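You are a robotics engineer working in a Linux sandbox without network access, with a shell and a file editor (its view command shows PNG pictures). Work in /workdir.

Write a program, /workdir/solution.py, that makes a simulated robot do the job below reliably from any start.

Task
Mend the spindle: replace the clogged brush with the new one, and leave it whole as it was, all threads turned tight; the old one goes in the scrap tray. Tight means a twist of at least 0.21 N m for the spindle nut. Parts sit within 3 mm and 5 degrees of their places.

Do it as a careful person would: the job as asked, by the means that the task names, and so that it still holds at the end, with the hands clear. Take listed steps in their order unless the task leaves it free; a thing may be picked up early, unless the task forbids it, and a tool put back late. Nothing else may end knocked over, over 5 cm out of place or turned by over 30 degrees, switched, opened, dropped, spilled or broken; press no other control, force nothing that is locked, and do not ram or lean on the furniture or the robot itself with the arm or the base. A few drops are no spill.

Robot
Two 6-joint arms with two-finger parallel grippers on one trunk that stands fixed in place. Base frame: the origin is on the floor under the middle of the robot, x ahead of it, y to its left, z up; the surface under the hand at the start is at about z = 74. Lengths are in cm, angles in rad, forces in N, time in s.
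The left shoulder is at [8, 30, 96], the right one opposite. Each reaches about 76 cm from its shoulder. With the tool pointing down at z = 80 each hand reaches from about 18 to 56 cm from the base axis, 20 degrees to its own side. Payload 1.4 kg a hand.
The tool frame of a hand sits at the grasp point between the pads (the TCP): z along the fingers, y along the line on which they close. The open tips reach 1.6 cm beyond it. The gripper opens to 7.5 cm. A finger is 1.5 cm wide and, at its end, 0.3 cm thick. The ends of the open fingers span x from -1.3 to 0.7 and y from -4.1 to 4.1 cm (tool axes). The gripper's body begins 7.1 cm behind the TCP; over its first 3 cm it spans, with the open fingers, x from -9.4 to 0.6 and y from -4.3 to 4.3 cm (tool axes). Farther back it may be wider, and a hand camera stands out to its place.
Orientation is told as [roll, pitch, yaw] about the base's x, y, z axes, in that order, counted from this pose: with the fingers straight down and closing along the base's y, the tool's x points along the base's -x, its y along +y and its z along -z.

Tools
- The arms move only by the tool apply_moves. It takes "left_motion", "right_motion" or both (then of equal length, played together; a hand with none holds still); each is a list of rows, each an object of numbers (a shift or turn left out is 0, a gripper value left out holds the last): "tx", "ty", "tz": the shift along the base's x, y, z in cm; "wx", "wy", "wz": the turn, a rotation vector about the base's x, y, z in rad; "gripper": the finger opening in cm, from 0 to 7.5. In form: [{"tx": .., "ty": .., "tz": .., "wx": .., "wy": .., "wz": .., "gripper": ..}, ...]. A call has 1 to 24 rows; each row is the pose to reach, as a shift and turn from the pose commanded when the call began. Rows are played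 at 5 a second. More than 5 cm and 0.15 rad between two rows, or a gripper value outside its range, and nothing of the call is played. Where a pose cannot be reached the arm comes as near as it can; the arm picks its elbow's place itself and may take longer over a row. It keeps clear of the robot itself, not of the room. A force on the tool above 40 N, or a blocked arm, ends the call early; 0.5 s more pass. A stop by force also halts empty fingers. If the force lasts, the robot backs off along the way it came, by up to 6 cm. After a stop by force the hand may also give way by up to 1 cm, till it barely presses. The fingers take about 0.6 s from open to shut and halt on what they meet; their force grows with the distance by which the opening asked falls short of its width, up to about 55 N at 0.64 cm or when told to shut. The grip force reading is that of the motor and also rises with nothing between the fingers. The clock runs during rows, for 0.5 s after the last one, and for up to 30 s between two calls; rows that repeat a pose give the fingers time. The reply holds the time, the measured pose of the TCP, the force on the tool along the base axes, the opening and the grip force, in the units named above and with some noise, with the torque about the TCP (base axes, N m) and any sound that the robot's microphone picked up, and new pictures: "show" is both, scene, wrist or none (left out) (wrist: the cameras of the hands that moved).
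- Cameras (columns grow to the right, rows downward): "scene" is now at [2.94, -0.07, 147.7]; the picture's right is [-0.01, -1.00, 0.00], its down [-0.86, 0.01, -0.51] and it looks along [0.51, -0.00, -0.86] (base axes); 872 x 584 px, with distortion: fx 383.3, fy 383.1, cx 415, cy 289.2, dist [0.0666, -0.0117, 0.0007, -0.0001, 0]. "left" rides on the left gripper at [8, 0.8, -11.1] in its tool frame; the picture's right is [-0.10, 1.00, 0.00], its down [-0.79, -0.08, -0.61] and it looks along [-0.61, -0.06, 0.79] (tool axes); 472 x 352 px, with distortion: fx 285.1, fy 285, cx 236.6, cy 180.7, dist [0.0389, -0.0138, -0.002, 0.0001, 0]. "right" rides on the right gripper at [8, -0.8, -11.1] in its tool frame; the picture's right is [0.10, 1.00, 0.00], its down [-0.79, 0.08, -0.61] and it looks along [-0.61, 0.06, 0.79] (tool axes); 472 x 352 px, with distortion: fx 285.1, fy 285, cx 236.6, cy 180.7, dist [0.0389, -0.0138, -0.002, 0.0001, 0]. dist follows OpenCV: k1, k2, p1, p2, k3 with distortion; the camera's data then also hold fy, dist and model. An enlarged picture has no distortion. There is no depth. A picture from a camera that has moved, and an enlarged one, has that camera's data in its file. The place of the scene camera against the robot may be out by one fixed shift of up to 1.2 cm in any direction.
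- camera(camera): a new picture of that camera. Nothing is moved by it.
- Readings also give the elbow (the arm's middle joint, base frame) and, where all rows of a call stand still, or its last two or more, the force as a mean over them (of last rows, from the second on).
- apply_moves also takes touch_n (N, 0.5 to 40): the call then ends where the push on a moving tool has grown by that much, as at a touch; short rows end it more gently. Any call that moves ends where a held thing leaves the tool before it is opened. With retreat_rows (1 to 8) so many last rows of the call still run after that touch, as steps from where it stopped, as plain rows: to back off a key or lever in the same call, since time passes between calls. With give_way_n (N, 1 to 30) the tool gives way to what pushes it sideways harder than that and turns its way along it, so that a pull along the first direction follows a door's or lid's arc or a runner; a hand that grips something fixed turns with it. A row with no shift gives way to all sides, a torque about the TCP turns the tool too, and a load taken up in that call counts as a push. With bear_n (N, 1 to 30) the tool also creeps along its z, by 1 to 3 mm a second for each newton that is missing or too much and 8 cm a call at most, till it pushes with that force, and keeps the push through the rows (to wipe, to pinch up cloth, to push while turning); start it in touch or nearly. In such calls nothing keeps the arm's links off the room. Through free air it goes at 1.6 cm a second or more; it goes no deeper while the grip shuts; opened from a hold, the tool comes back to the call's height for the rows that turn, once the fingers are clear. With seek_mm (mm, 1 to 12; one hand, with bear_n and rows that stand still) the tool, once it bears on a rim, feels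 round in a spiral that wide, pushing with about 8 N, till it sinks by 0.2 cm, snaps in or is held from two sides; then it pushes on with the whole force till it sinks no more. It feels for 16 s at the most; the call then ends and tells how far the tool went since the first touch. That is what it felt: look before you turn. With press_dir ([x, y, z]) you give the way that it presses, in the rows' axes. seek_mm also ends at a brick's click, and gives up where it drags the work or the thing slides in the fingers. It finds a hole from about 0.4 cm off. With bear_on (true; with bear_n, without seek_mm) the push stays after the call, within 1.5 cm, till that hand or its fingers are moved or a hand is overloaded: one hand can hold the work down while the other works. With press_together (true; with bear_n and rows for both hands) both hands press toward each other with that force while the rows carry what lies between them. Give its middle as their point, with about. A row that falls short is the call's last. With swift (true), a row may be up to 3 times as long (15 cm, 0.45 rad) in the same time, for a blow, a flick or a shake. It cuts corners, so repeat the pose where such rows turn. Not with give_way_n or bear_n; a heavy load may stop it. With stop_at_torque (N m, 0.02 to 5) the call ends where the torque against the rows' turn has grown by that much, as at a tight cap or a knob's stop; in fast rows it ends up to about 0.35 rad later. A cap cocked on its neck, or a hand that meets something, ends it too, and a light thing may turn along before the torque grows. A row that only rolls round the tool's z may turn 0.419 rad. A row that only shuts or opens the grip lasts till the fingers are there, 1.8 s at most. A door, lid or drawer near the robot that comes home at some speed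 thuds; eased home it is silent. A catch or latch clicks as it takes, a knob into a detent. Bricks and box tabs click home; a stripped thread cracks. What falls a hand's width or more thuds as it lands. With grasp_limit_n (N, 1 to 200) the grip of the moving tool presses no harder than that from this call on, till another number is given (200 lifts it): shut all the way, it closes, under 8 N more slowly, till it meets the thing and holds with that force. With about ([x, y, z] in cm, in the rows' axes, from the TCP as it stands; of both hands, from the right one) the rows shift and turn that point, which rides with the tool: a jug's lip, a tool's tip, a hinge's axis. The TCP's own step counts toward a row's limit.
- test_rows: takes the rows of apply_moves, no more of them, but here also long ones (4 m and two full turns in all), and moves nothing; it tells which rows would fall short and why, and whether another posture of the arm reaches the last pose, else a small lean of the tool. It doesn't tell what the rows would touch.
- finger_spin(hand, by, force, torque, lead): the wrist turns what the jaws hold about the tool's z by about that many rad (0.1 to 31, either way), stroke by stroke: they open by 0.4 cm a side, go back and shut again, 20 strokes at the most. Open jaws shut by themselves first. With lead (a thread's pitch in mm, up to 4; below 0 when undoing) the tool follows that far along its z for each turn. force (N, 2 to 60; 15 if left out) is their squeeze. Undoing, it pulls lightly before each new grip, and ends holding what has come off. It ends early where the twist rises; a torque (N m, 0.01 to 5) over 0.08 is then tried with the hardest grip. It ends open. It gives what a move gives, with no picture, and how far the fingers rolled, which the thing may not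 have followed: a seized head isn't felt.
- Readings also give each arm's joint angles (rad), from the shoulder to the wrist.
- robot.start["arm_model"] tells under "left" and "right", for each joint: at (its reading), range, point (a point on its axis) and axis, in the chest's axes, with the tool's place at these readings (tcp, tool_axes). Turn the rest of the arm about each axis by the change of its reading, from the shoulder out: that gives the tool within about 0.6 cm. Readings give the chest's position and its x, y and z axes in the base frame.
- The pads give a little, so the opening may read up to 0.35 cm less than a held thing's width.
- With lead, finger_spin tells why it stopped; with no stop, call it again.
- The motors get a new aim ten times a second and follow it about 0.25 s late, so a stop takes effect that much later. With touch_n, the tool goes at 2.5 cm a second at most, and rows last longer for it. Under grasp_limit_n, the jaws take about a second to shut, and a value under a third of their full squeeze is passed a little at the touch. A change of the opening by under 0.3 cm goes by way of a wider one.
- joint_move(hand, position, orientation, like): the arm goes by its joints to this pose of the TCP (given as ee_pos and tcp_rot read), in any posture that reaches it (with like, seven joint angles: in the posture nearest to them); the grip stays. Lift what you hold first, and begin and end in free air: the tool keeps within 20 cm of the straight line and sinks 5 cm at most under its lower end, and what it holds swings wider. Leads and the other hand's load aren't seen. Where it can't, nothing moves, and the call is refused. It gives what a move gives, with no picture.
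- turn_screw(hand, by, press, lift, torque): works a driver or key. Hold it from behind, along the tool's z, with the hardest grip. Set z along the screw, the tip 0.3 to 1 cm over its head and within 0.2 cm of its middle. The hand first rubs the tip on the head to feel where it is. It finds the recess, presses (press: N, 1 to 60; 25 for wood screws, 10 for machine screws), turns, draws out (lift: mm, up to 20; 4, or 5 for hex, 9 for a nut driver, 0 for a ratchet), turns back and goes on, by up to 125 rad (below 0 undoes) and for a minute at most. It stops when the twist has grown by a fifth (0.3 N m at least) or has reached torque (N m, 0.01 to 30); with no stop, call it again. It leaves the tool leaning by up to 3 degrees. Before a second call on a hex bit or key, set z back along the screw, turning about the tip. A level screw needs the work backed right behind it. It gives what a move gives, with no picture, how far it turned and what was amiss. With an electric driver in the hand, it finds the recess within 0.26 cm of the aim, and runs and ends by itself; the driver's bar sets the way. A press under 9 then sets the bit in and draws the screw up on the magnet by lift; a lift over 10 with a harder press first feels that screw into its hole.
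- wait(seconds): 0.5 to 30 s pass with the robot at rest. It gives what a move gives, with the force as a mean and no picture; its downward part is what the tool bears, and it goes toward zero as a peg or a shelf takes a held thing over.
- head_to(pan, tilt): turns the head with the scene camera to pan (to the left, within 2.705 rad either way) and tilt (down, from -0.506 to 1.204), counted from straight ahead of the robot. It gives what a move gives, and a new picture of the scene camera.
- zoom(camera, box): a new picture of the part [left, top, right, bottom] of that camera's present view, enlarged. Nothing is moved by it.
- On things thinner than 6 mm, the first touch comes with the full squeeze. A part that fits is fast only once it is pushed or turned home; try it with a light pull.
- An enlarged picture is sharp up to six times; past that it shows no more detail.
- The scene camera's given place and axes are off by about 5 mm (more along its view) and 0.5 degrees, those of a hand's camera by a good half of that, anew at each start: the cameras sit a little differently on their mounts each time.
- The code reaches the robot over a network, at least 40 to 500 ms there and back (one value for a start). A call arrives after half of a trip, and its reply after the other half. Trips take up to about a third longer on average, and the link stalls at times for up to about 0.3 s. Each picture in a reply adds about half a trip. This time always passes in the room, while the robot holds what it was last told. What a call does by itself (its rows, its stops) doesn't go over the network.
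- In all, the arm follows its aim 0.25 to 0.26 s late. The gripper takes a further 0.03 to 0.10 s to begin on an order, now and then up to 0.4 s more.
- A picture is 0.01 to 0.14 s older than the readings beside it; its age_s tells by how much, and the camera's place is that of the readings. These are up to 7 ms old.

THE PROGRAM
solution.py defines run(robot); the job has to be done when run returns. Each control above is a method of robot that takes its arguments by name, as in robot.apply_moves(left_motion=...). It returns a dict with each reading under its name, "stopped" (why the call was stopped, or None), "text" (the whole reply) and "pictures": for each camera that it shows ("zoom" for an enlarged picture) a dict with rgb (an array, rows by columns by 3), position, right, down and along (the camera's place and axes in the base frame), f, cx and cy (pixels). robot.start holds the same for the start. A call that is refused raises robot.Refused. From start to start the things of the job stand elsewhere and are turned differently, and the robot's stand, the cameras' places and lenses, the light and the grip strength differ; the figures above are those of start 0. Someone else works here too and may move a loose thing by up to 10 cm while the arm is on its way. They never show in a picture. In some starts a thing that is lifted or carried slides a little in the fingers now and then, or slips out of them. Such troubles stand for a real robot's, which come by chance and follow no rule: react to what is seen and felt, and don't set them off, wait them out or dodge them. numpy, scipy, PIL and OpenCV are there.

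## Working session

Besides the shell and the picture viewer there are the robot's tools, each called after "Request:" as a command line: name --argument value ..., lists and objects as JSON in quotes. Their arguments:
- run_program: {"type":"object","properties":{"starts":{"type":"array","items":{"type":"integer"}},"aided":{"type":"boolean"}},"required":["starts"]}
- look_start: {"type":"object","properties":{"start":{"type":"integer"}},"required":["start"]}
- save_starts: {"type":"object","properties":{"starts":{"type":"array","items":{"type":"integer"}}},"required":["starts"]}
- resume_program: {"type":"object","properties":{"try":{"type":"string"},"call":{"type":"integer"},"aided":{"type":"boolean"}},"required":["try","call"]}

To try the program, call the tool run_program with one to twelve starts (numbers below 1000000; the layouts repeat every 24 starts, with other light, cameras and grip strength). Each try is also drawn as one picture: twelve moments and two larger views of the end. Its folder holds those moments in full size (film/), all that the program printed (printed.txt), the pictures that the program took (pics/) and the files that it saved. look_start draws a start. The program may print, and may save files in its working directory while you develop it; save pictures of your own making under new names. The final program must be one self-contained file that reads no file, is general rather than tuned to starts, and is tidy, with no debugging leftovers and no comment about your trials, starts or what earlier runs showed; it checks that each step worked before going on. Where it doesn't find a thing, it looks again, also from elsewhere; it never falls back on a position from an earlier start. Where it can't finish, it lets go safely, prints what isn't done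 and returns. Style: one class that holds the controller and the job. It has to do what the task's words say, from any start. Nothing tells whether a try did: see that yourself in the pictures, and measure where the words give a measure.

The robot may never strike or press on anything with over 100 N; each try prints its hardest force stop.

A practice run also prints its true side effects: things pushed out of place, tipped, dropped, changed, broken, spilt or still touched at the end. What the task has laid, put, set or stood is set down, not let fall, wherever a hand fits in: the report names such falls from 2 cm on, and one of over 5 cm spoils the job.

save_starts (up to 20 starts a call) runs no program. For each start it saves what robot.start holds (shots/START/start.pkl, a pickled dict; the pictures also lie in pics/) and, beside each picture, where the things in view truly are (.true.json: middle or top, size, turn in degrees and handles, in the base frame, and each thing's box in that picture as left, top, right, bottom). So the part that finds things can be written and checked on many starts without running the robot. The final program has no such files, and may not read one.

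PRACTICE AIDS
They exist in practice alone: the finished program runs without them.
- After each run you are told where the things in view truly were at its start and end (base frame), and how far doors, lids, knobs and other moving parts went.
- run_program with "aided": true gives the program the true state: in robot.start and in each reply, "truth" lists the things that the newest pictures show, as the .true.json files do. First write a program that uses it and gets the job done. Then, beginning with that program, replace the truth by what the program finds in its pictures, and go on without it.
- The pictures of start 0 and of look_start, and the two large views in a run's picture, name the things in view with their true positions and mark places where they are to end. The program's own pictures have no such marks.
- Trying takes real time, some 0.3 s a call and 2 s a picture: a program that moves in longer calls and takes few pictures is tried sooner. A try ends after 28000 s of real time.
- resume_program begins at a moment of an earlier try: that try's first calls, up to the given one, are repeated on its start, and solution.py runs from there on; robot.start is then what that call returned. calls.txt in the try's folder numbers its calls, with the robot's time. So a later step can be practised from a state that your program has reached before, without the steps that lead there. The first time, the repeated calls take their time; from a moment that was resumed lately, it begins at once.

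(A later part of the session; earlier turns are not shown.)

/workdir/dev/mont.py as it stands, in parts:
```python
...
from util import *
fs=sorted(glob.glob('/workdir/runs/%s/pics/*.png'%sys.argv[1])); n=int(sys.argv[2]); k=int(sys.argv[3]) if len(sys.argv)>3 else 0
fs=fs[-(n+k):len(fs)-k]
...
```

```bash
cd /workdir && cat src/[a-z]_*.py > solution.py && python dev/tidy.py; cp solution.py keep/cand_b.py; (time timeout 500 python dev/mock.py drop=spindle:1 0 3) 2>&1 | tail -20
```

```text
lines 1830 longest 120
unused ['__init__']
undefined top x
undefined top y
undefined top r
undefined top cut
undefined top z
self attrs undefined []
[]
0 OK cpu 6 sim 453 DROP nut at [-1.9 -7.6] tip 0 head -26 | R flange t12 w6.7 z13.4 s0.43->[  8. -12.] | L clogged t25 w7.5 z10.4 s0.73->tray | R new t12 w7.5 z1.2 s0.47->shaft | R flange t12 w6.7 z0.2 s0.36->shaft | R nut t25 w5.3 z0.4 s0.68->shaft
3 OK cpu 5 sim 431 DROP nut at [-6.5  3.8] tip 0 head 80 | R flange t12 w6.7 z13.4 s0.69->[ -1. -13.] | R clogged t12 w7.5 z10.4 s0.33->tray | R new t12 w7.5 z1.2 s0.63->shaft | R flange t12 w6.7 z0.2 s0.52->shaft | R nut t25 w5.3 z0.4 s0.77->shaft

real	0m10.846s
user	0m10.756s
sys	0m0.207s
```

```bash
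cd /workdir && cat dev/mk.sh dev/res.py dev/full.py && sh dev/mk.sh dev/res.py 2>&1 | tail -3; tail -15 solution.py
```

```text
#!/bin/bash
# usage: mk.sh experiment.py  (dev build)
cd /workdir; cat src/[a-y]_*.py dev/wrap.py "$1" > solution.py; python -m pyflakes solution.py 2>/dev/null | head -20; python -c "import ast;ast.parse(open('solution.py').read())"
MODEL = {'left': {'point': [[6.0, 30.0, -4.09], [8.0, 29.99, 0.0], [8.0, 29.99, 0.0], [19.98, 29.96, 23.52], [44.23, 29.89, 16.55], [48.12, 29.88, 9.12], [44.14, 29.9, 5.62]]}, 'right': {'point': [[6.0, -30.0, -4.09], [8.0, -29.99, 0.0], [8.0, -29.99, 0.0], [20.08, -29.94, 23.48], [44.25, -29.85, 16.28], [48.18, -29.84, 8.86], [44.22, -29.88, 5.35]]}}
def body(r):
    st = dict(r.start); pics = {}
    for c in ('left', 'right'):
        x = r.camera(camera=c); st.update(x); pics.update(x['pictures'])
    st['pictures'] = pics; st.setdefault('arm_model', MODEL); r.start = st
    j = SpindleJob(r); j.new.place = 'spindle'; j.old.place = j.nut.place = 'lost'; j.head.first_tone = 0
    j.work()
def run(robot): dev_run(robot, body)
def run(robot): dev_run(robot, lambda r: SpindleJob(r).work())
    red = colours(log_tone(view.rgb, 1.5) - view.mat)["red"]; area = cv2.contourArea(cv2.convexHull(project(view, hull).astype(np.float32)))
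    r = _shows(view, thing, frame); dprint('   shows', thing.name, r, 'seen %.2f' % (seen.sum() / area), ' '.join('%s %.2f' % (k, (seen & m).sum() / max(1, seen.sum())) for k, m in colours(log_tone(view.rgb, 1.5) - view.mat).items() if (seen & m).sum() > .03 * seen.sum())); return r
_bare = SpindleJob.mat_is_bare
def _b(self, arm, spot):
    r = _bare(self, arm, spot); dprint('   bare #%d' % len(LOG), r, spot); return r
SpindleJob.mat_is_bare = _b
MODEL = {'left': {'point': [[6.0, 30.0, -4.09], [8.0, 29.99, 0.0], [8.0, 29.99, 0.0], [19.98, 29.96, 23.52], [44.23, 29.89, 16.55], [48.12, 29.88, 9.12], [44.14, 29.9, 5.62]]}, 'right': {'point': [[6.0, -30.0, -4.09], [8.0, -29.99, 0.0], [8.0, -29.99, 0.0], [20.08, -29.94, 23.48], [44.25, -29.85, 16.28], [48.18, -29.84, 8.86], [44.22, -29.88, 5.35]]}}
def body(r):
    st = dict(r.start); pics = {}
    for c in ('left', 'right'):
        x = r.camera(camera=c); st.update(x); pics.update(x['pictures'])
    st['pictures'] = pics; st.setdefault('arm_model', MODEL); r.start = st
    j = SpindleJob(r); j.new.place = 'spindle'; j.old.place = j.nut.place = 'lost'; j.head.first_tone = 0
    j.work()
def run(robot): dev_run(robot, body)
```

Request:
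resume_program --try "022_start41" --call 220 --aided true

```text
start 41: the program ran to its end; ended at 836 s after 150 calls; force stops 0; side effects: none; picture: runs/024_start41/film.png
truly, at the start (base frame, cm): new brush middle [46.1, -4.7, 76.0], turned -66.0 degrees; clamp flange middle [49.3, 9.0, 87.7], turned -90.0 degrees; spindle nut middle [49.3, 9.0, 89.1], turned -90.0 degrees; clogged brush middle [49.3, 9.0, 85.2], turned -90.0 degrees; scrap top [51.3, 25.8, 74.4], turned -81.0 degrees; scrap tray middle [51.3, 25.8, 75.6], turned -81.0 degrees; leaflet middle [71.3, -0.4, 87.3], turned -88.0 degrees
truly, at the end (base frame, cm): new brush middle [49.3, 9.0, 85.2], turned -50.0 degrees; clamp flange middle [49.3, 9.0, 87.7], turned -92.0 degrees; spindle nut middle [49.3, 9.0, 89.1], turned 13.0 degrees; clogged brush middle [51.5, 25.9, 76.4], turned -89.0 degrees; scrap top [51.3, 25.8, 74.4], turned -81.0 degrees; finger pad middle [35.8, 63.4, 75.5], turned -90.0 degrees; brass thumb nut middle [43.5, 61.5, 74.8], turned -90.0 degrees; scrap tray middle [51.3, 25.8, 75.6], turned -81.0 degrees; brass thumb nut middle [50.1, 61.5, 74.8], turned -90.0 degrees; gripper finger middle [35.8, 73.9, 78.0], turned -90.0 degrees
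The nut took a twist of 0.41 N m.
The spindle is whole with its new brush, and the clogged one is in the scrap tray.
DEV real 388 s cpu 114 s calls 150
```

```bash
cd /workdir && cat src/[a-z]_*.py > solution.py && cmp solution.py keep/cand_b.py && echo ok
```

```text
ok
```

Request:
run_program --starts '[112,113,114,115,116,117,118,119,120,121,122,123]'

```text
start 112: the program ran to its end; ended at 508 s after 270 calls; force stops 0; side effects: none; picture: runs/025_start112/film.png
truly, at the start (base frame, cm): new brush middle [33.0, -7.3, 76.0], turned -31.0 degrees; clamp flange middle [44.3, 4.0, 87.7], turned -90.0 degrees; spindle nut middle [44.3, 4.0, 89.1], turned -90.0 degrees; clogged brush middle [44.3, 4.0, 85.2], turned -90.0 degrees; scrap top [46.5, 24.5, 74.4], turned -109.0 degrees; scrap tray middle [46.5, 24.5, 75.6], turned -109.0 degrees; brass thumb nut middle [38.5, 56.5, 74.8], turned -90.0 degrees; brass thumb nut middle [45.1, 56.5, 74.8], turned -90.0 degrees; leaflet middle [70.4, 5.8, 87.3], turned -94.0 degrees; gripper finger middle [30.8, 68.9, 78.0], turned -90.0 degrees
truly, at the end (base frame, cm): new brush middle [44.3, 4.0, 85.2], turned -12.0 degrees; clamp flange middle [44.3, 4.0, 87.7], turned -90.0 degrees; spindle nut middle [44.3, 4.0, 89.1], turned -50.0 degrees; clogged brush middle [46.7, 24.8, 76.4], turned -73.0 degrees; scrap top [46.5, 24.5, 74.4], turned -109.0 degrees; finger pad middle [30.8, 58.4, 75.5], turned -90.0 degrees; brass thumb nut middle [38.5, 56.5, 74.8], turned -90.0 degrees; brass thumb nut middle [45.1, 56.5, 74.8], turned -90.0 degrees; scrap tray middle [46.5, 24.5, 75.6], turned -109.0 degrees; gripper finger middle [30.8, 68.9, 78.0], turned -90.0 degrees
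The nut took a twist of 0.42 N m.
The spindle is whole with its new brush, and the clogged one is in the scrap tray.

start 113: the program ran to its end; ended at 632 s after 263 calls; force stops 0; side effects: none; picture: runs/025_start113/film.png
truly, at the start (base frame, cm): new brush middle [46.1, -4.7, 76.0], turned -66.0 degrees; clamp flange middle [49.3, 9.0, 87.7], turned -90.0 degrees; spindle nut middle [49.3, 9.0, 89.1], turned -90.0 degrees; clogged brush middle [49.3, 9.0, 85.2], turned -90.0 degrees; scrap top [51.3, 25.8, 74.4], turned -81.0 degrees; scrap tray middle [51.3, 25.8, 75.6], turned -81.0 degrees; leaflet middle [71.3, -0.4, 87.3], turned -88.0 degrees
truly, at the end (base frame, cm): new brush middle [49.3, 9.0, 85.2], turned -51.0 degrees; clamp flange middle [49.3, 9.0, 87.7], turned -74.0 degrees; spindle nut middle [49.3, 9.0, 89.1], turned -39.0 degrees; clogged brush middle [51.8, 26.1, 76.4], turned -88.0 degrees; scrap top [51.3, 25.8, 74.4], turned -81.0 degrees; finger pad middle [35.8, 63.4, 75.5], turned -90.0 degrees; scrap tray middle [51.3, 25.8, 75.6], turned -81.0 degrees; brass thumb nut middle [50.1, 61.5, 74.8], turned -90.0 degrees; gripper finger middle [35.8, 73.9, 78.0], turned -90.0 degrees
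The nut took a twist of 0.44 N m.
The spindle is whole with its new brush, and the clogged one is in the scrap tray.

start 114: the program ran to its end; ended at 570 s after 278 calls; force stops 0; side effects: none; picture: runs/025_start114/film.png
truly, at the start (base frame, cm): new brush middle [47.9, 2.6, 76.0], turned -165.0 degrees; clamp flange middle [39.3, -1.0, 87.7], turned -90.0 degrees; spindle nut middle [39.3, -1.0, 89.1], turned -90.0 degrees; clogged brush middle [39.3, -1.0, 85.2], turned -90.0 degrees; scrap top [23.8, 9.6, 74.4], turned -65.0 degrees; brass thumb nut middle [40.1, 51.5, 74.8], turned -90.0 degrees; brass thumb nut middle [33.5, 51.5, 74.8], turned -90.0 degrees; scrap tray middle [23.8, 9.6, 75.6], turned -65.0 degrees; leaflet middle [65.5, 3.3, 87.3], turned -95.0 degrees; gripper finger middle [25.8, 63.9, 78.0], turned -90.0 degrees
truly, at the end (base frame, cm): new brush middle [39.3, -1.0, 85.2], turned 165.0 degrees; clamp flange middle [39.3, -1.0, 87.7], turned -58.0 degrees; spindle nut middle [39.3, -1.0, 89.1], turned -46.0 degrees; clogged brush middle [23.9, 9.9, 76.4], turned -66.0 degrees; scrap top [23.8, 9.6, 74.4], turned -65.0 degrees; finger pad middle [25.8, 53.4, 75.5], turned -90.0 degrees; brass thumb nut middle [33.5, 51.5, 74.8], turned -90.0 degrees; brass thumb nut middle [40.1, 51.5, 74.8], turned -90.0 degrees; gripper finger middle [25.8, 63.9, 78.0], turned -90.0 degrees; scrap tray middle [23.8, 9.6, 75.6], turned -65.0 degrees; gripper finger middle [25.8, 82.1, 78.0], turned 90.0 degrees
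The nut took a twist of 0.48 N m.
The spindle is whole with its new brush, and the clogged one is in the scrap tray.

start 115: the program ran to its end; ended at 540 s after 286 calls; force stops 0; side effects: none; picture: runs/025_start115/film.png
truly, at the start (base frame, cm): new brush middle [49.3, -19.6, 76.0], turned -14.0 degrees; clamp flange middle [49.3, 9.0, 87.7], turned -90.0 degrees; spindle nut middle [49.3, 9.0, 89.1], turned -90.0 degrees; clogged brush middle [49.3, 9.0, 85.2], turned -90.0 degrees; scrap top [46.8, 27.4, 74.4], turned -97.0 degrees; scrap tray middle [46.8, 27.4, 75.6], turned -97.0 degrees; leaflet middle [67.9, 9.2, 87.3], turned -93.0 degrees
truly, at the end (base frame, cm): new brush middle [49.3, 9.0, 85.2], turned 30.0 degrees; clamp flange middle [49.3, 9.0, 87.7], turned -100.0 degrees; spindle nut middle [49.3, 9.0, 89.1], turned -55.0 degrees; clogged brush middle [47.5, 27.5, 76.4], turned -69.0 degrees; scrap top [46.8, 27.4, 74.4], turned -97.0 degrees; finger pad middle [35.8, 63.4, 75.5], turned -90.0 degrees; brass thumb nut middle [43.5, 61.5, 74.8], turned -90.0 degrees; scrap tray middle [46.8, 27.4, 75.6], turned -97.0 degrees; brass thumb nut middle [50.1, 61.5, 74.8], turned -90.0 degrees; gripper finger middle [35.8, 73.9, 78.0], turned -90.0 degrees
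The nut took a twist of 0.42 N m.
The spindle is whole with its new brush, and the clogged one is in the scrap tray.

start 116: the program ran to its end; ended at 505 s after 274 calls; force stops 0; side effects: none; picture: runs/025_start116/film.png
truly, at the start (base frame, cm): new brush middle [41.0, -1.4, 76.0], turned 104.0 degrees; clamp flange middle [49.3, 9.0, 87.7], turned -90.0 degrees; spindle nut middle [49.3, 9.0, 89.1], turned -90.0 degrees; clogged brush middle [49.3, 9.0, 85.2], turned -90.0 degrees; scrap top [48.4, 29.8, 74.4], turned -108.0 degrees; scrap tray middle [48.4, 29.8, 75.6], turned -108.0 degrees; leaflet middle [69.9, 11.6, 87.3], turned -88.0 degrees
truly, at the end (base frame, cm): new brush middle [49.3, 9.0, 85.2], turned 101.0 degrees; clamp flange middle [49.3, 9.0, 87.7], turned -68.0 degrees; spindle nut middle [49.3, 9.0, 89.1], turned -32.0 degrees; clogged brush middle [48.9, 30.1, 76.4], turned -59.0 degrees; scrap top [48.4, 29.8, 74.4], turned -108.0 degrees; finger pad middle [35.8, 63.4, 75.5], turned -90.0 degrees; scrap tray middle [48.4, 29.8, 75.6], turned -108.0 degrees; brass thumb nut middle [43.5, 61.5, 74.8], turned -90.0 degrees; brass thumb nut middle [50.1, 61.5, 74.8], turned -90.0 degrees; gripper finger middle [35.8, 73.9, 78.0], turned -90.0 degrees
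The nut took a twist of 0.51 N m.
The spindle is whole with its new brush, and the clogged one is in the scrap tray.

start 117: the program ran to its end; ended at 558 s after 290 calls; force stops 0; side effects: none; picture: runs/025_start117/film.png
truly, at the start (base frame, cm): new brush middle [35.7, -12.3, 76.0], turned -146.0 degrees; clamp flange middle [44.3, 4.0, 87.7], turned -90.0 degrees; spindle nut middle [44.3, 4.0, 89.1], turned -90.0 degrees; clogged brush middle [44.3, 4.0, 85.2], turned -90.0 degrees; scrap top [42.2, 21.7, 74.4], turned -59.0 degrees; scrap tray middle [42.2, 21.7, 75.6], turned -59.0 degrees; brass thumb nut middle [38.5, 56.5, 74.8], turned -90.0 degrees; brass thumb nut middle [45.1, 56.5, 74.8], turned -90.0 degrees; leaflet middle [66.9, -5.9, 87.3], turned -97.0 degrees
truly, at the end (base frame, cm): new brush middle [44.3, 4.0, 85.2], turned -124.0 degrees; clamp flange middle [44.3, 4.0, 87.7], turned -59.0 degrees; spindle nut middle [44.3, 4.0, 89.1], turned -52.0 degrees; clogged brush middle [42.8, 21.6, 76.4], turned -68.0 degrees; scrap top [42.2, 21.7, 74.4], turned -59.0 degrees; finger pad middle [30.8, 58.4, 75.5], turned -90.0 degrees; scrap tray middle [42.2, 21.7, 75.6], turned -59.0 degrees; brass thumb nut middle [45.1, 56.5, 74.8], turned -90.0 degrees; gripper finger middle [30.8, 68.9, 78.0], turned -90.0 degrees
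Setback: the clamp flange did not come up (stopped in row 9 (left hand): the held thing left the tool; the commanded pose is now the measured one).
The nut took a twist of 0.44 N m.
The spindle is whole with its new brush, and the clogged one is in the scrap tray.

start 118: the program ran to its end; ended at 536 s after 261 calls; force stops 0; side effects: none; picture: runs/025_start118/film.png
truly, at the start (base frame, cm): new brush middle [33.8, -22.7, 76.0], turned -167.0 degrees; clamp flange middle [44.3, -6.0, 87.7], turned -90.0 degrees; spindle nut middle [44.3, -6.0, 89.1], turned -90.0 degrees; clogged brush middle [44.3, -6.0, 85.2], turned -90.0 degrees; scrap top [38.2, 11.6, 74.4], turned -97.0 degrees; brass thumb nut middle [38.5, 46.5, 74.8], turned -90.0 degrees; brass thumb nut middle [45.1, 46.5, 74.8], turned -90.0 degrees; scrap tray middle [38.2, 11.6, 75.6], turned -97.0 degrees; finger pad middle [30.8, 48.4, 75.5], turned -90.0 degrees; leaflet middle [67.2, -17.3, 87.3], turned -82.0 degrees
truly, at the end (base frame, cm): new brush middle [44.3, -6.0, 85.2], turned -149.0 degrees; clamp flange middle [44.3, -6.0, 87.7], turned -93.0 degrees; spindle nut middle [44.3, -6.0, 89.1], turned -46.0 degrees; clogged brush middle [38.2, 12.3, 76.4], turned -90.0 degrees; scrap top [38.2, 11.6, 74.4], turned -97.0 degrees; finger pad middle [30.8, 48.4, 75.5], turned -90.0 degrees; brass thumb nut middle [38.5, 46.5, 74.8], turned -90.0 degrees; gripper finger middle [30.8, 58.9, 78.0], turned -90.0 degrees; brass thumb nut middle [45.1, 46.5, 74.8], turned -90.0 degrees; scrap tray middle [38.2, 11.6, 75.6], turned -97.0 degrees; gripper finger middle [30.8, 77.1, 78.0], turned 90.0 degrees
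The nut took a twist of 0.41 N m.
The spindle is whole with its new brush, and the clogged one is in the scrap tray.

start 119: the program ran to its end; ended at 512 s after 272 calls; force stops 0; side effects: none; picture: runs/025_start119/film.png
truly, at the start (base frame, cm): new brush middle [41.7, -22.4, 76.0], turned 39.0 degrees; clamp flange middle [44.3, -6.0, 87.7], turned -90.0 degrees; spindle nut middle [44.3, -6.0, 89.1], turned -90.0 degrees; clogged brush middle [44.3, -6.0, 85.2], turned -90.0 degrees; scrap top [29.3, 0.7, 74.4], turned -125.0 degrees; brass thumb nut middle [38.5, 46.5, 74.8], turned -90.0 degrees; brass thumb nut middle [45.1, 46.5, 74.8], turned -90.0 degrees; finger pad middle [30.8, 48.4, 75.5], turned -90.0 degrees; leaflet middle [65.4, -12.4, 87.3], turned -97.0 degrees; scrap tray middle [29.3, 0.7, 75.6], turned -125.0 degrees
truly, at the end (base frame, cm): new brush middle [44.3, -6.0, 85.2], turned 58.0 degrees; clamp flange middle [44.3, -6.0, 87.7], turned -94.0 degrees; spindle nut middle [44.3, -6.0, 89.1], turned -50.0 degrees; clogged brush middle [29.5, 0.6, 76.4], turned -76.0 degrees; scrap top [29.3, 0.7, 74.4], turned -125.0 degrees; finger pad middle [30.8, 48.4, 75.5], turned -90.0 degrees; brass thumb nut middle [38.5, 46.5, 74.8], turned -90.0 degrees; gripper finger middle [30.8, 58.9, 78.0], turned -90.0 degrees; brass thumb nut middle [45.1, 46.5, 74.8], turned -90.0 degrees; gripper finger middle [30.8, 77.1, 78.0], turned 90.0 degrees
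The nut took a twist of 0.41 N m.
The spindle is whole with its new brush, and the clogged one is in the scrap tray.

start 120: the program ran to its end; ended at 639 s after 306 calls; force stops 0; side effects: none; picture: runs/025_start120/film.png
truly, at the start (base frame, cm): new brush middle [44.6, -22.9, 76.0], turned 61.0 degrees; clamp flange middle [44.3, -6.0, 87.7], turned -90.0 degrees; spindle nut middle [44.3, -6.0, 89.1], turned -90.0 degrees; clogged brush middle [44.3, -6.0, 85.2], turned -90.0 degrees; scrap top [42.8, 16.6, 74.4], turned -110.0 degrees; scrap tray middle [42.8, 16.6, 75.6], turned -110.0 degrees; brass thumb nut middle [38.5, 46.5, 74.8], turned -90.0 degrees; brass thumb nut middle [45.1, 46.5, 74.8], turned -90.0 degrees; finger pad middle [30.8, 48.4, 75.5], turned -90.0 degrees; leaflet middle [66.6, -0.6, 87.3], turned -93.0 degrees
truly, at the end (base frame, cm): new brush middle [44.3, -6.0, 85.2], turned 77.0 degrees; clamp flange middle [44.3, -6.0, 87.7], turned -77.0 degrees; spindle nut middle [44.3, -6.0, 89.1], turned -37.0 degrees; clogged brush middle [43.2, 16.5, 76.4], turned -66.0 degrees; scrap top [42.8, 16.6, 74.4], turned -110.0 degrees; finger pad middle [30.8, 48.4, 75.5], turned -90.0 degrees; brass thumb nut middle [38.5, 46.5, 74.8], turned -90.0 degrees; gripper finger middle [30.8, 58.9, 78.0], turned -90.0 degrees; brass thumb nut middle [45.1, 46.5, 74.8], turned -90.0 degrees; scrap tray middle [42.8, 16.6, 75.6], turned -110.0 degrees; gripper finger middle [30.8, 77.1, 78.0], turned 90.0 degrees
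Setback: the clogged brush did not come up (stopped in row 12 (left hand): the held thing left the tool; the commanded pose is now the measured one).
Setback: the clogged brush did not come up (stopped in row 12 (left hand): the held thing left the tool; the commanded pose is now the measured one).
The nut took a twist of 0.41 N m.
The spindle is whole with its new brush, and the clogged one is in the scrap tray.

start 121: the program ran to its end; ended at 669 s after 300 calls; force stops 0; side effects: none; picture: runs/025_start121/film.png
truly, at the start (base frame, cm): new brush middle [33.4, -19.4, 76.0], turned -136.0 degrees; clamp flange middle [44.3, -1.0, 87.7], turned -90.0 degrees; spindle nut middle [44.3, -1.0, 89.1], turned -90.0 degrees; clogged brush middle [44.3, -1.0, 85.2], turned -90.0 degrees; scrap top [30.1, 15.2, 74.4], turned -117.0 degrees; scrap tray middle [30.1, 15.2, 75.6], turned -117.0 degrees; brass thumb nut middle [38.5, 51.5, 74.8], turned -90.0 degrees; brass thumb nut middle [45.1, 51.5, 74.8], turned -90.0 degrees; finger pad middle [30.8, 53.4, 75.5], turned -90.0 degrees; leaflet middle [65.3, 4.3, 87.3], turned -88.0 degrees
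truly, at the end (base frame, cm): new brush middle [44.3, -1.0, 85.2], turned -129.0 degrees; clamp flange middle [44.3, -1.0, 87.7], turned -89.0 degrees; spindle nut middle [44.3, -1.0, 89.1], turned -16.0 degrees; clogged brush middle [30.6, 14.9, 76.4], turned -82.0 degrees; scrap top [30.1, 15.2, 74.4], turned -117.0 degrees; finger pad middle [30.8, 53.4, 75.5], turned -90.0 degrees; brass thumb nut middle [38.5, 51.5, 74.8], turned -90.0 degrees; brass thumb nut middle [45.1, 51.5, 74.8], turned -90.0 degrees; gripper finger middle [30.8, 63.9, 78.0], turned -90.0 degrees; scrap tray middle [30.1, 15.2, 75.6], turned -117.0 degrees
Setback: the new brush did not come up (stopped in row 9 (right hand): the held thing left the tool; the commanded pose is now the measured one).
The nut took a twist of 0.43 N m.
The spindle is whole with its new brush, and the clogged one is in the scrap tray.

start 122: the program ran to its end; ended at 493 s after 272 calls; force stops 0; side effects: none; picture: runs/025_start122/film.png
truly, at the start (base frame, cm): new brush middle [29.0, -0.9, 76.0], turned -81.0 degrees; clamp flange middle [49.3, 9.0, 87.7], turned -90.0 degrees; spindle nut middle [49.3, 9.0, 89.1], turned -90.0 degrees; clogged brush middle [49.3, 9.0, 85.2], turned -90.0 degrees; scrap top [47.3, 24.8, 74.4], turned -81.0 degrees; scrap tray middle [47.3, 24.8, 75.6], turned -81.0 degrees; brass thumb nut middle [43.5, 61.5, 74.8], turned -90.0 degrees; leaflet middle [71.1, 13.1, 87.3], turned -83.0 degrees; brass thumb nut middle [50.1, 61.5, 74.8], turned -90.0 degrees
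truly, at the end (base frame, cm): new brush middle [49.3, 9.0, 85.2], turned -50.0 degrees; clamp flange middle [49.3, 9.0, 87.7], turned -63.0 degrees; spindle nut middle [49.3, 9.0, 89.1], turned -98.0 degrees; clogged brush middle [47.4, 25.1, 76.4], turned -82.0 degrees; scrap top [47.3, 24.8, 74.4], turned -81.0 degrees; finger pad middle [35.8, 63.4, 75.5], turned -90.0 degrees; scrap tray middle [47.3, 24.8, 75.6], turned -81.0 degrees; brass thumb nut middle [43.5, 61.5, 74.8], turned -90.0 degrees; brass thumb nut middle [50.1, 61.5, 74.8], turned -90.0 degrees; gripper finger middle [35.8, 73.9, 78.0], turned -90.0 degrees
The nut took a twist of 0.41 N m.
The spindle is whole with its new brush, and the clogged one is in the scrap tray.

start 123: the program ran to its end; ended at 547 s after 282 calls; force stops 0; side effects: none; picture: runs/025_start123/film.png
truly, at the start (base frame, cm): new brush middle [47.4, -21.3, 76.0], turned 13.0 degrees; clamp flange middle [39.3, -11.0, 87.7], turned -90.0 degrees; spindle nut middle [39.3, -11.0, 89.1], turned -90.0 degrees; clogged brush middle [39.3, -11.0, 85.2], turned -90.0 degrees; scrap top [33.9, 11.5, 74.4], turned -117.0 degrees; brass thumb nut middle [40.1, 41.5, 74.8], turned -90.0 degrees; brass thumb nut middle [33.5, 41.5, 74.8], turned -90.0 degrees; finger pad middle [25.8, 43.4, 75.5], turned -90.0 degrees; scrap tray middle [33.9, 11.5, 75.6], turned -117.0 degrees; leaflet middle [65.0, -23.4, 87.3], turned -90.0 degrees; gripper finger middle [25.8, 53.9, 78.0], turned -90.0 degrees; leaflet middle [67.2, 63.0, 87.3], turned -90.0 degrees; gripper finger middle [25.8, 72.1, 78.0], turned 90.0 degrees
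truly, at the end (base frame, cm): new brush middle [39.3, -11.0, 85.2], turned 41.0 degrees; clamp flange middle [39.3, -11.0, 87.7], turned -93.0 degrees; spindle nut middle [39.3, -11.0, 89.1], turned -46.0 degrees; clogged brush middle [33.9, 11.3, 76.4], turned -54.0 degrees; scrap top [33.9, 11.5, 74.4], turned -117.0 degrees; finger pad middle [25.8, 43.4, 75.5], turned -90.0 degrees; brass thumb nut middle [33.5, 41.5, 74.8], turned -90.0 degrees; gripper finger middle [25.8, 53.9, 78.0], turned -90.0 degrees; brass thumb nut middle [40.1, 41.5, 74.8], turned -90.0 degrees; gripper finger middle [25.8, 72.1, 78.0], turned 90.0 degrees; scrap tray middle [33.9, 11.5, 75.6], turned -117.0 degrees; leaflet middle [65.0, -23.4, 87.3], turned -90.0 degrees
Setback: the fingers did not shut on the clamp flange.
The nut took a twist of 0.52 N m.
The spindle is whole with its new brush, and the clogged one is in the scrap tray.
```

```bash
cd /workdir && cp solution.py keep/final_b.py; ls runs/025_start120 runs/025_start120/pics | head -20; head -3 runs/025_start120/calls.txt | cut -c1-200; grep -n -i "left the tool\|stopped" runs/025_start120/calls.txt | cut -c1-220 | head
```

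```text
runs/025_start120:
calls.txt
film
film.png
pics
printed.txt
solution.py

runs/025_start120/pics:
000_left.json
000_left.png
000_right.json
000_right.png
000_scene.json
000_scene.png
001_zoom.json
001_zoom.png
003_zoom.json
003_zoom.png
005_scene.json
1 0.1 s zoom
2 2.5 s apply_moves
3 2.7 s zoom
```

View /workdir/runs/025_start120/film.png

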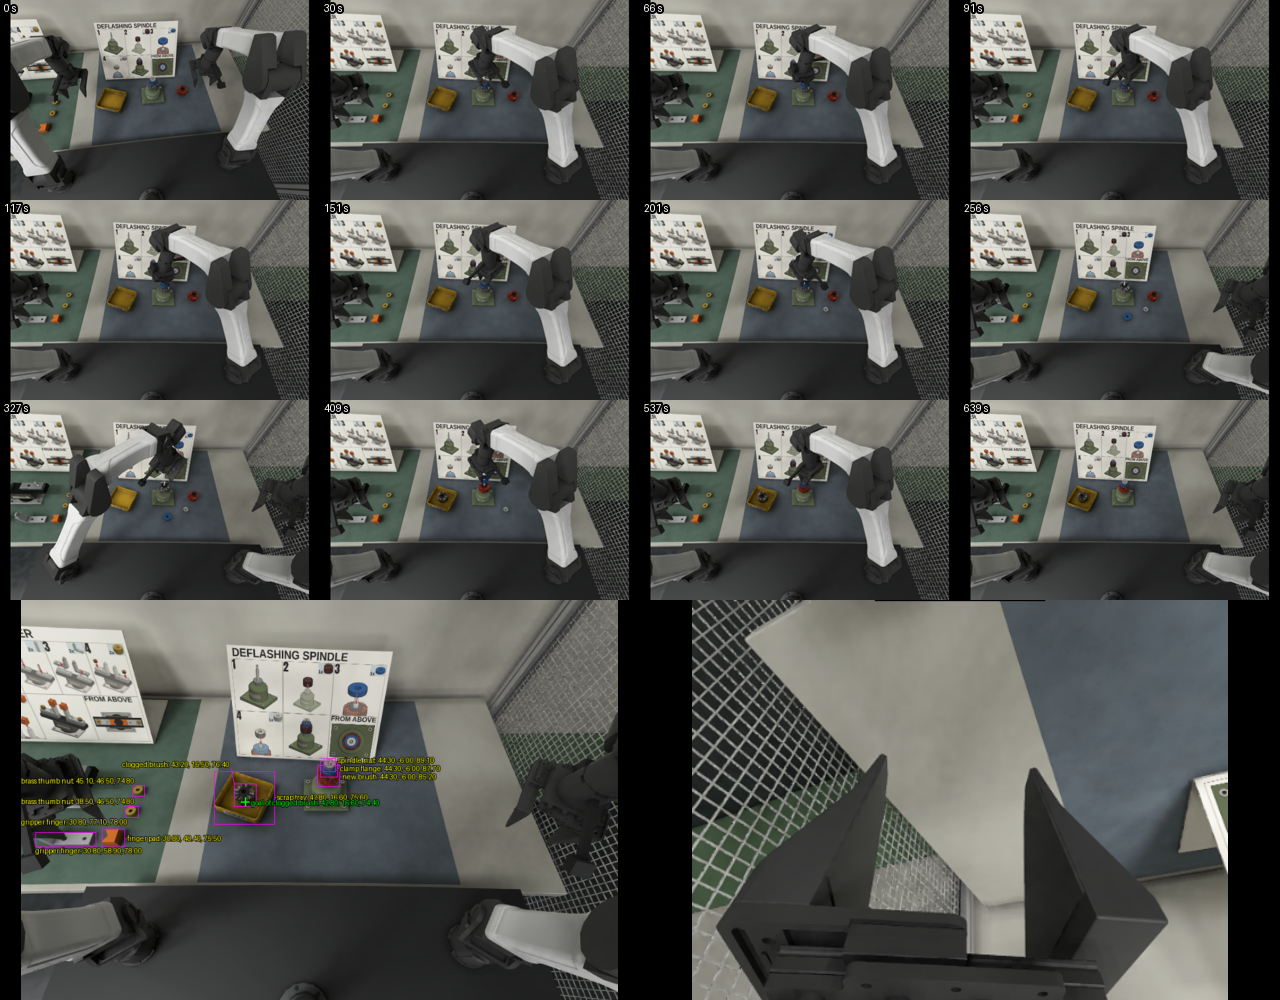

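```bash
cd /workdir && cat dev/pics.py | head -30; awk '$2>215 && $2<345' runs/025_start120/calls.txt | tr '\n' ';' | cut -c1-2500; ls runs/025_start120/pics | grep png | tr '\n' ' '
```

```text
# usage: pics.py run firstcall lastcall : raw pictures -> view/a.png
from util import *
D=load2(sys.argv[1]); P=[(e['n'],p) for e in D['log'] for p in e['pics'].values() if int(sys.argv[2])<=e['n']<=int(sys.argv[3])][:20]
montage([cv2.resize(p['rgb'],(472,351),interpolation=cv2.INTER_AREA) for n,p in P],min(4,len(P)),'/workdir/view/a.png',labels=['#%d'%n for n,p in P])
103 215.8 s apply_moves;104 217.9 s apply_moves;105 218.1 s zoom;106 222.3 s apply_moves;107 226.7 s apply_moves;108 226.9 s zoom;109 231.0 s apply_moves;110 231.1 s zoom;111 236.4 s apply_moves;112 236.6 s zoom;113 240.2 s apply_moves;114 240.4 s zoom;115 244.3 s apply_moves;116 245.8 s apply_moves;117 248.8 s apply_moves;118 250.3 s apply_moves;119 251.6 s apply_moves;120 256.1 s apply_moves;121 256.2 s zoom;122 256.6 s zoom;123 257.0 s zoom;124 257.7 s zoom;125 259.8 s zoom;126 260.2 s zoom;127 260.9 s zoom;128 277.8 s zoom;129 282.9 s apply_moves;130 283.1 s zoom;131 288.1 s apply_moves;132 292.9 s apply_moves;133 293.1 s zoom;134 297.0 s apply_moves;135 298.5 s apply_moves;136 301.5 s apply_moves;137 303.2 s apply_moves;138 307.7 s apply_moves;139 307.9 s zoom;140 308.2 s zoom;141 308.6 s zoom;142 309.3 s zoom;143 311.1 s zoom;144 311.6 s zoom;145 312.3 s zoom;146 317.4 s apply_moves;147 317.6 s zoom;148 322.6 s apply_moves;149 327.5 s apply_moves;150 327.6 s zoom;151 331.6 s apply_moves;152 333.1 s apply_moves;153 336.4 s apply_moves;154 336.6 s zoom;155 338.0 s apply_moves;156 343.0 s apply_moves;157 343.2 s zoom;158 343.6 s zoom;
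000_left.png 000_right.png 000_scene.png 001_zoom.png 003_zoom.png 005_scene.png 006_zoom.png 007_zoom.png 008_zoom.png 009_zoom.png 010_zoom.png 013_zoom.png 015_zoom.png 018_zoom.png 020_zoom.png 103_zoom.png 107_zoom.png 108_zoom.png 114_zoom.png 116_zoom.png 121_zoom.png 124_zoom.png 125_zoom.png 131_zoom.png 135_zoom.png 137_zoom.png 139_zoom.png 142_zoom.png 150_zoom.png 151_zoom.png 152_zoom.png 153_zoom.png 154_zoom.png 155_zoom.png 156_zoom.png 157_zoom.png 160_zoom.png 164_zoom.png 170_zoom.png 171_zoom.png 172_zoom.png 174_zoom.png 175_zoom.png 176_zoom.png 177_zoom.png 179_zoom.png 183_zoom.png 187_zoom.png 190_zoom.png 191_zoom.png 194_zoom.png 199_zoom.png 202_zoom.png 208_zoom.png 211_zoom.png 212_zoom.png 215_zoom.png 220_zoom.png 222_zoom.png 227_zoom.png 231_zoom.png 232_zoom.png 236_zoom.png 240_zoom.png 243_zoom.png 249_zoom.png 252_zoom.png 253_zoom.png 261_zoom.png 264_zoom.png 283_zoom.png 303_zoom.png 322_zoom.png 333_zoom.png 346_zoom.png 349_zoom.png 350_zoom.png 351_zoom.png 
```

```bash
cd /workdir && cat > dev/fp.py <<'EOF'
# usage: fp.py rundir first last [out]: pictures of a final build's try
import sys,glob,cv2,numpy as np,os
fs=[f for f in sorted(glob.glob(sys.argv[1]+'/pics/*.png')) if int(sys.argv[2])<=int(os.path.basename(f)[:3])<=int(sys.argv[3])][:24]
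ims=[]
for f in fs:
    im=cv2.resize(cv2.imread(f),(260,194),interpolation=cv2.INTER_AREA); cv2.putText(im,os.path.basename(f)[:3],(3,16),0,.55,(0,255,255),2); ims.append(im)
while len(ims)%6: ims.append(ims[0]*0)
cv2.imwrite(sys.argv[4] if len(sys.argv)>4 else 'view/a.png',np.vstack([np.hstack(ims[i:i+6]) for i in range(0,len(ims),6)]))
EOF
python dev/fp.py runs/025_start120 135 194; ls runs/025_start123/pics | grep png | cut -c1-3| tr '\n' ' '
```

```text
000 000 000 001 003 005 006 007 008 009 010 013 015 018 020 102 106 107 113 115 120 123 124 130 132 137 140 141 144 149 152 157 161 162 167 172 174 182 183 184 185 186 188 194 198 199 207 211 213 219 222 223 229 232 252 272 292 302 319 322 323 324 
```

View /workdir/view/a.png

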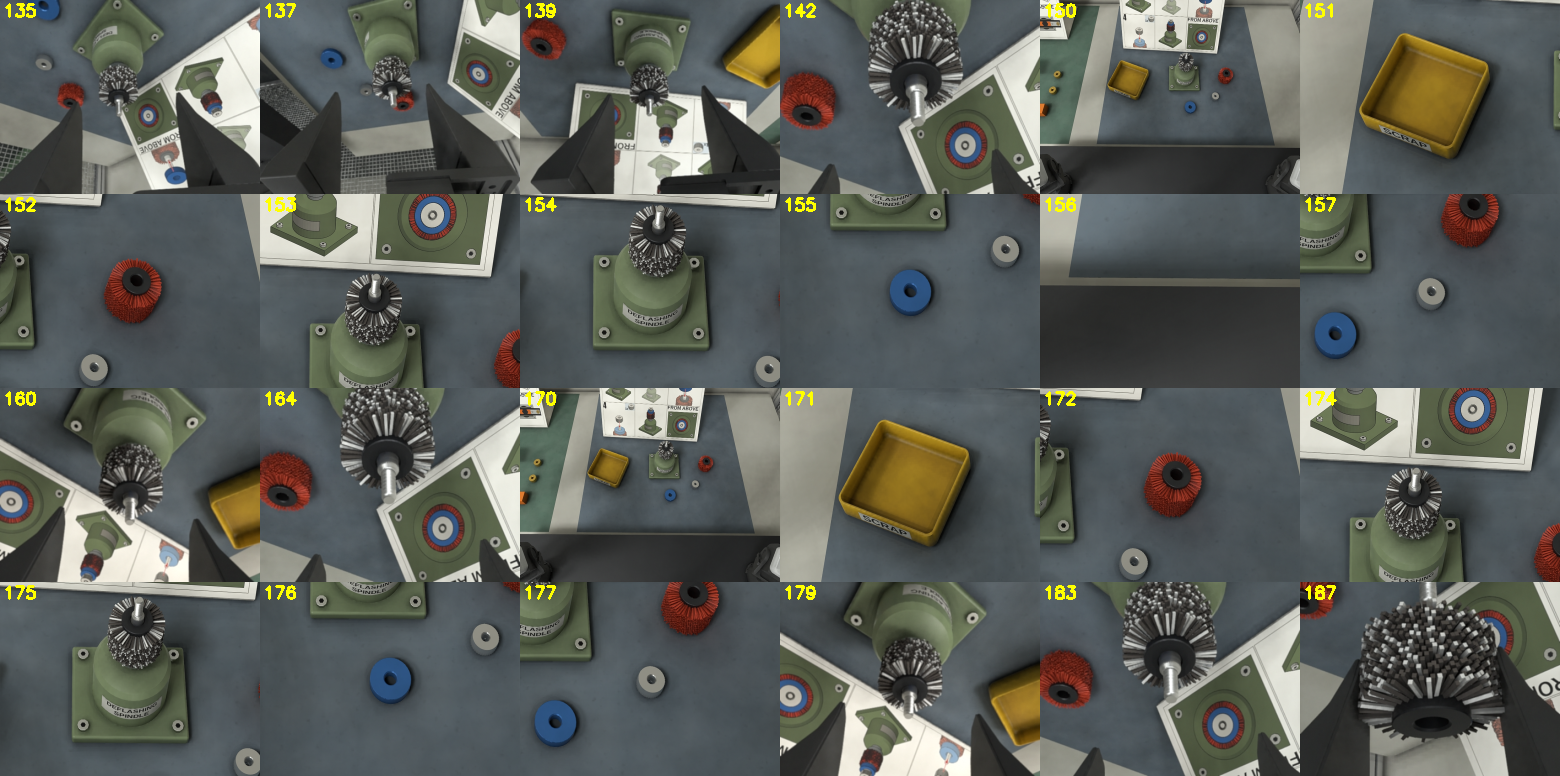

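```bash
cd /workdir && python dev/fp.py runs/025_start123 157 223
```

```text
(no output)
```

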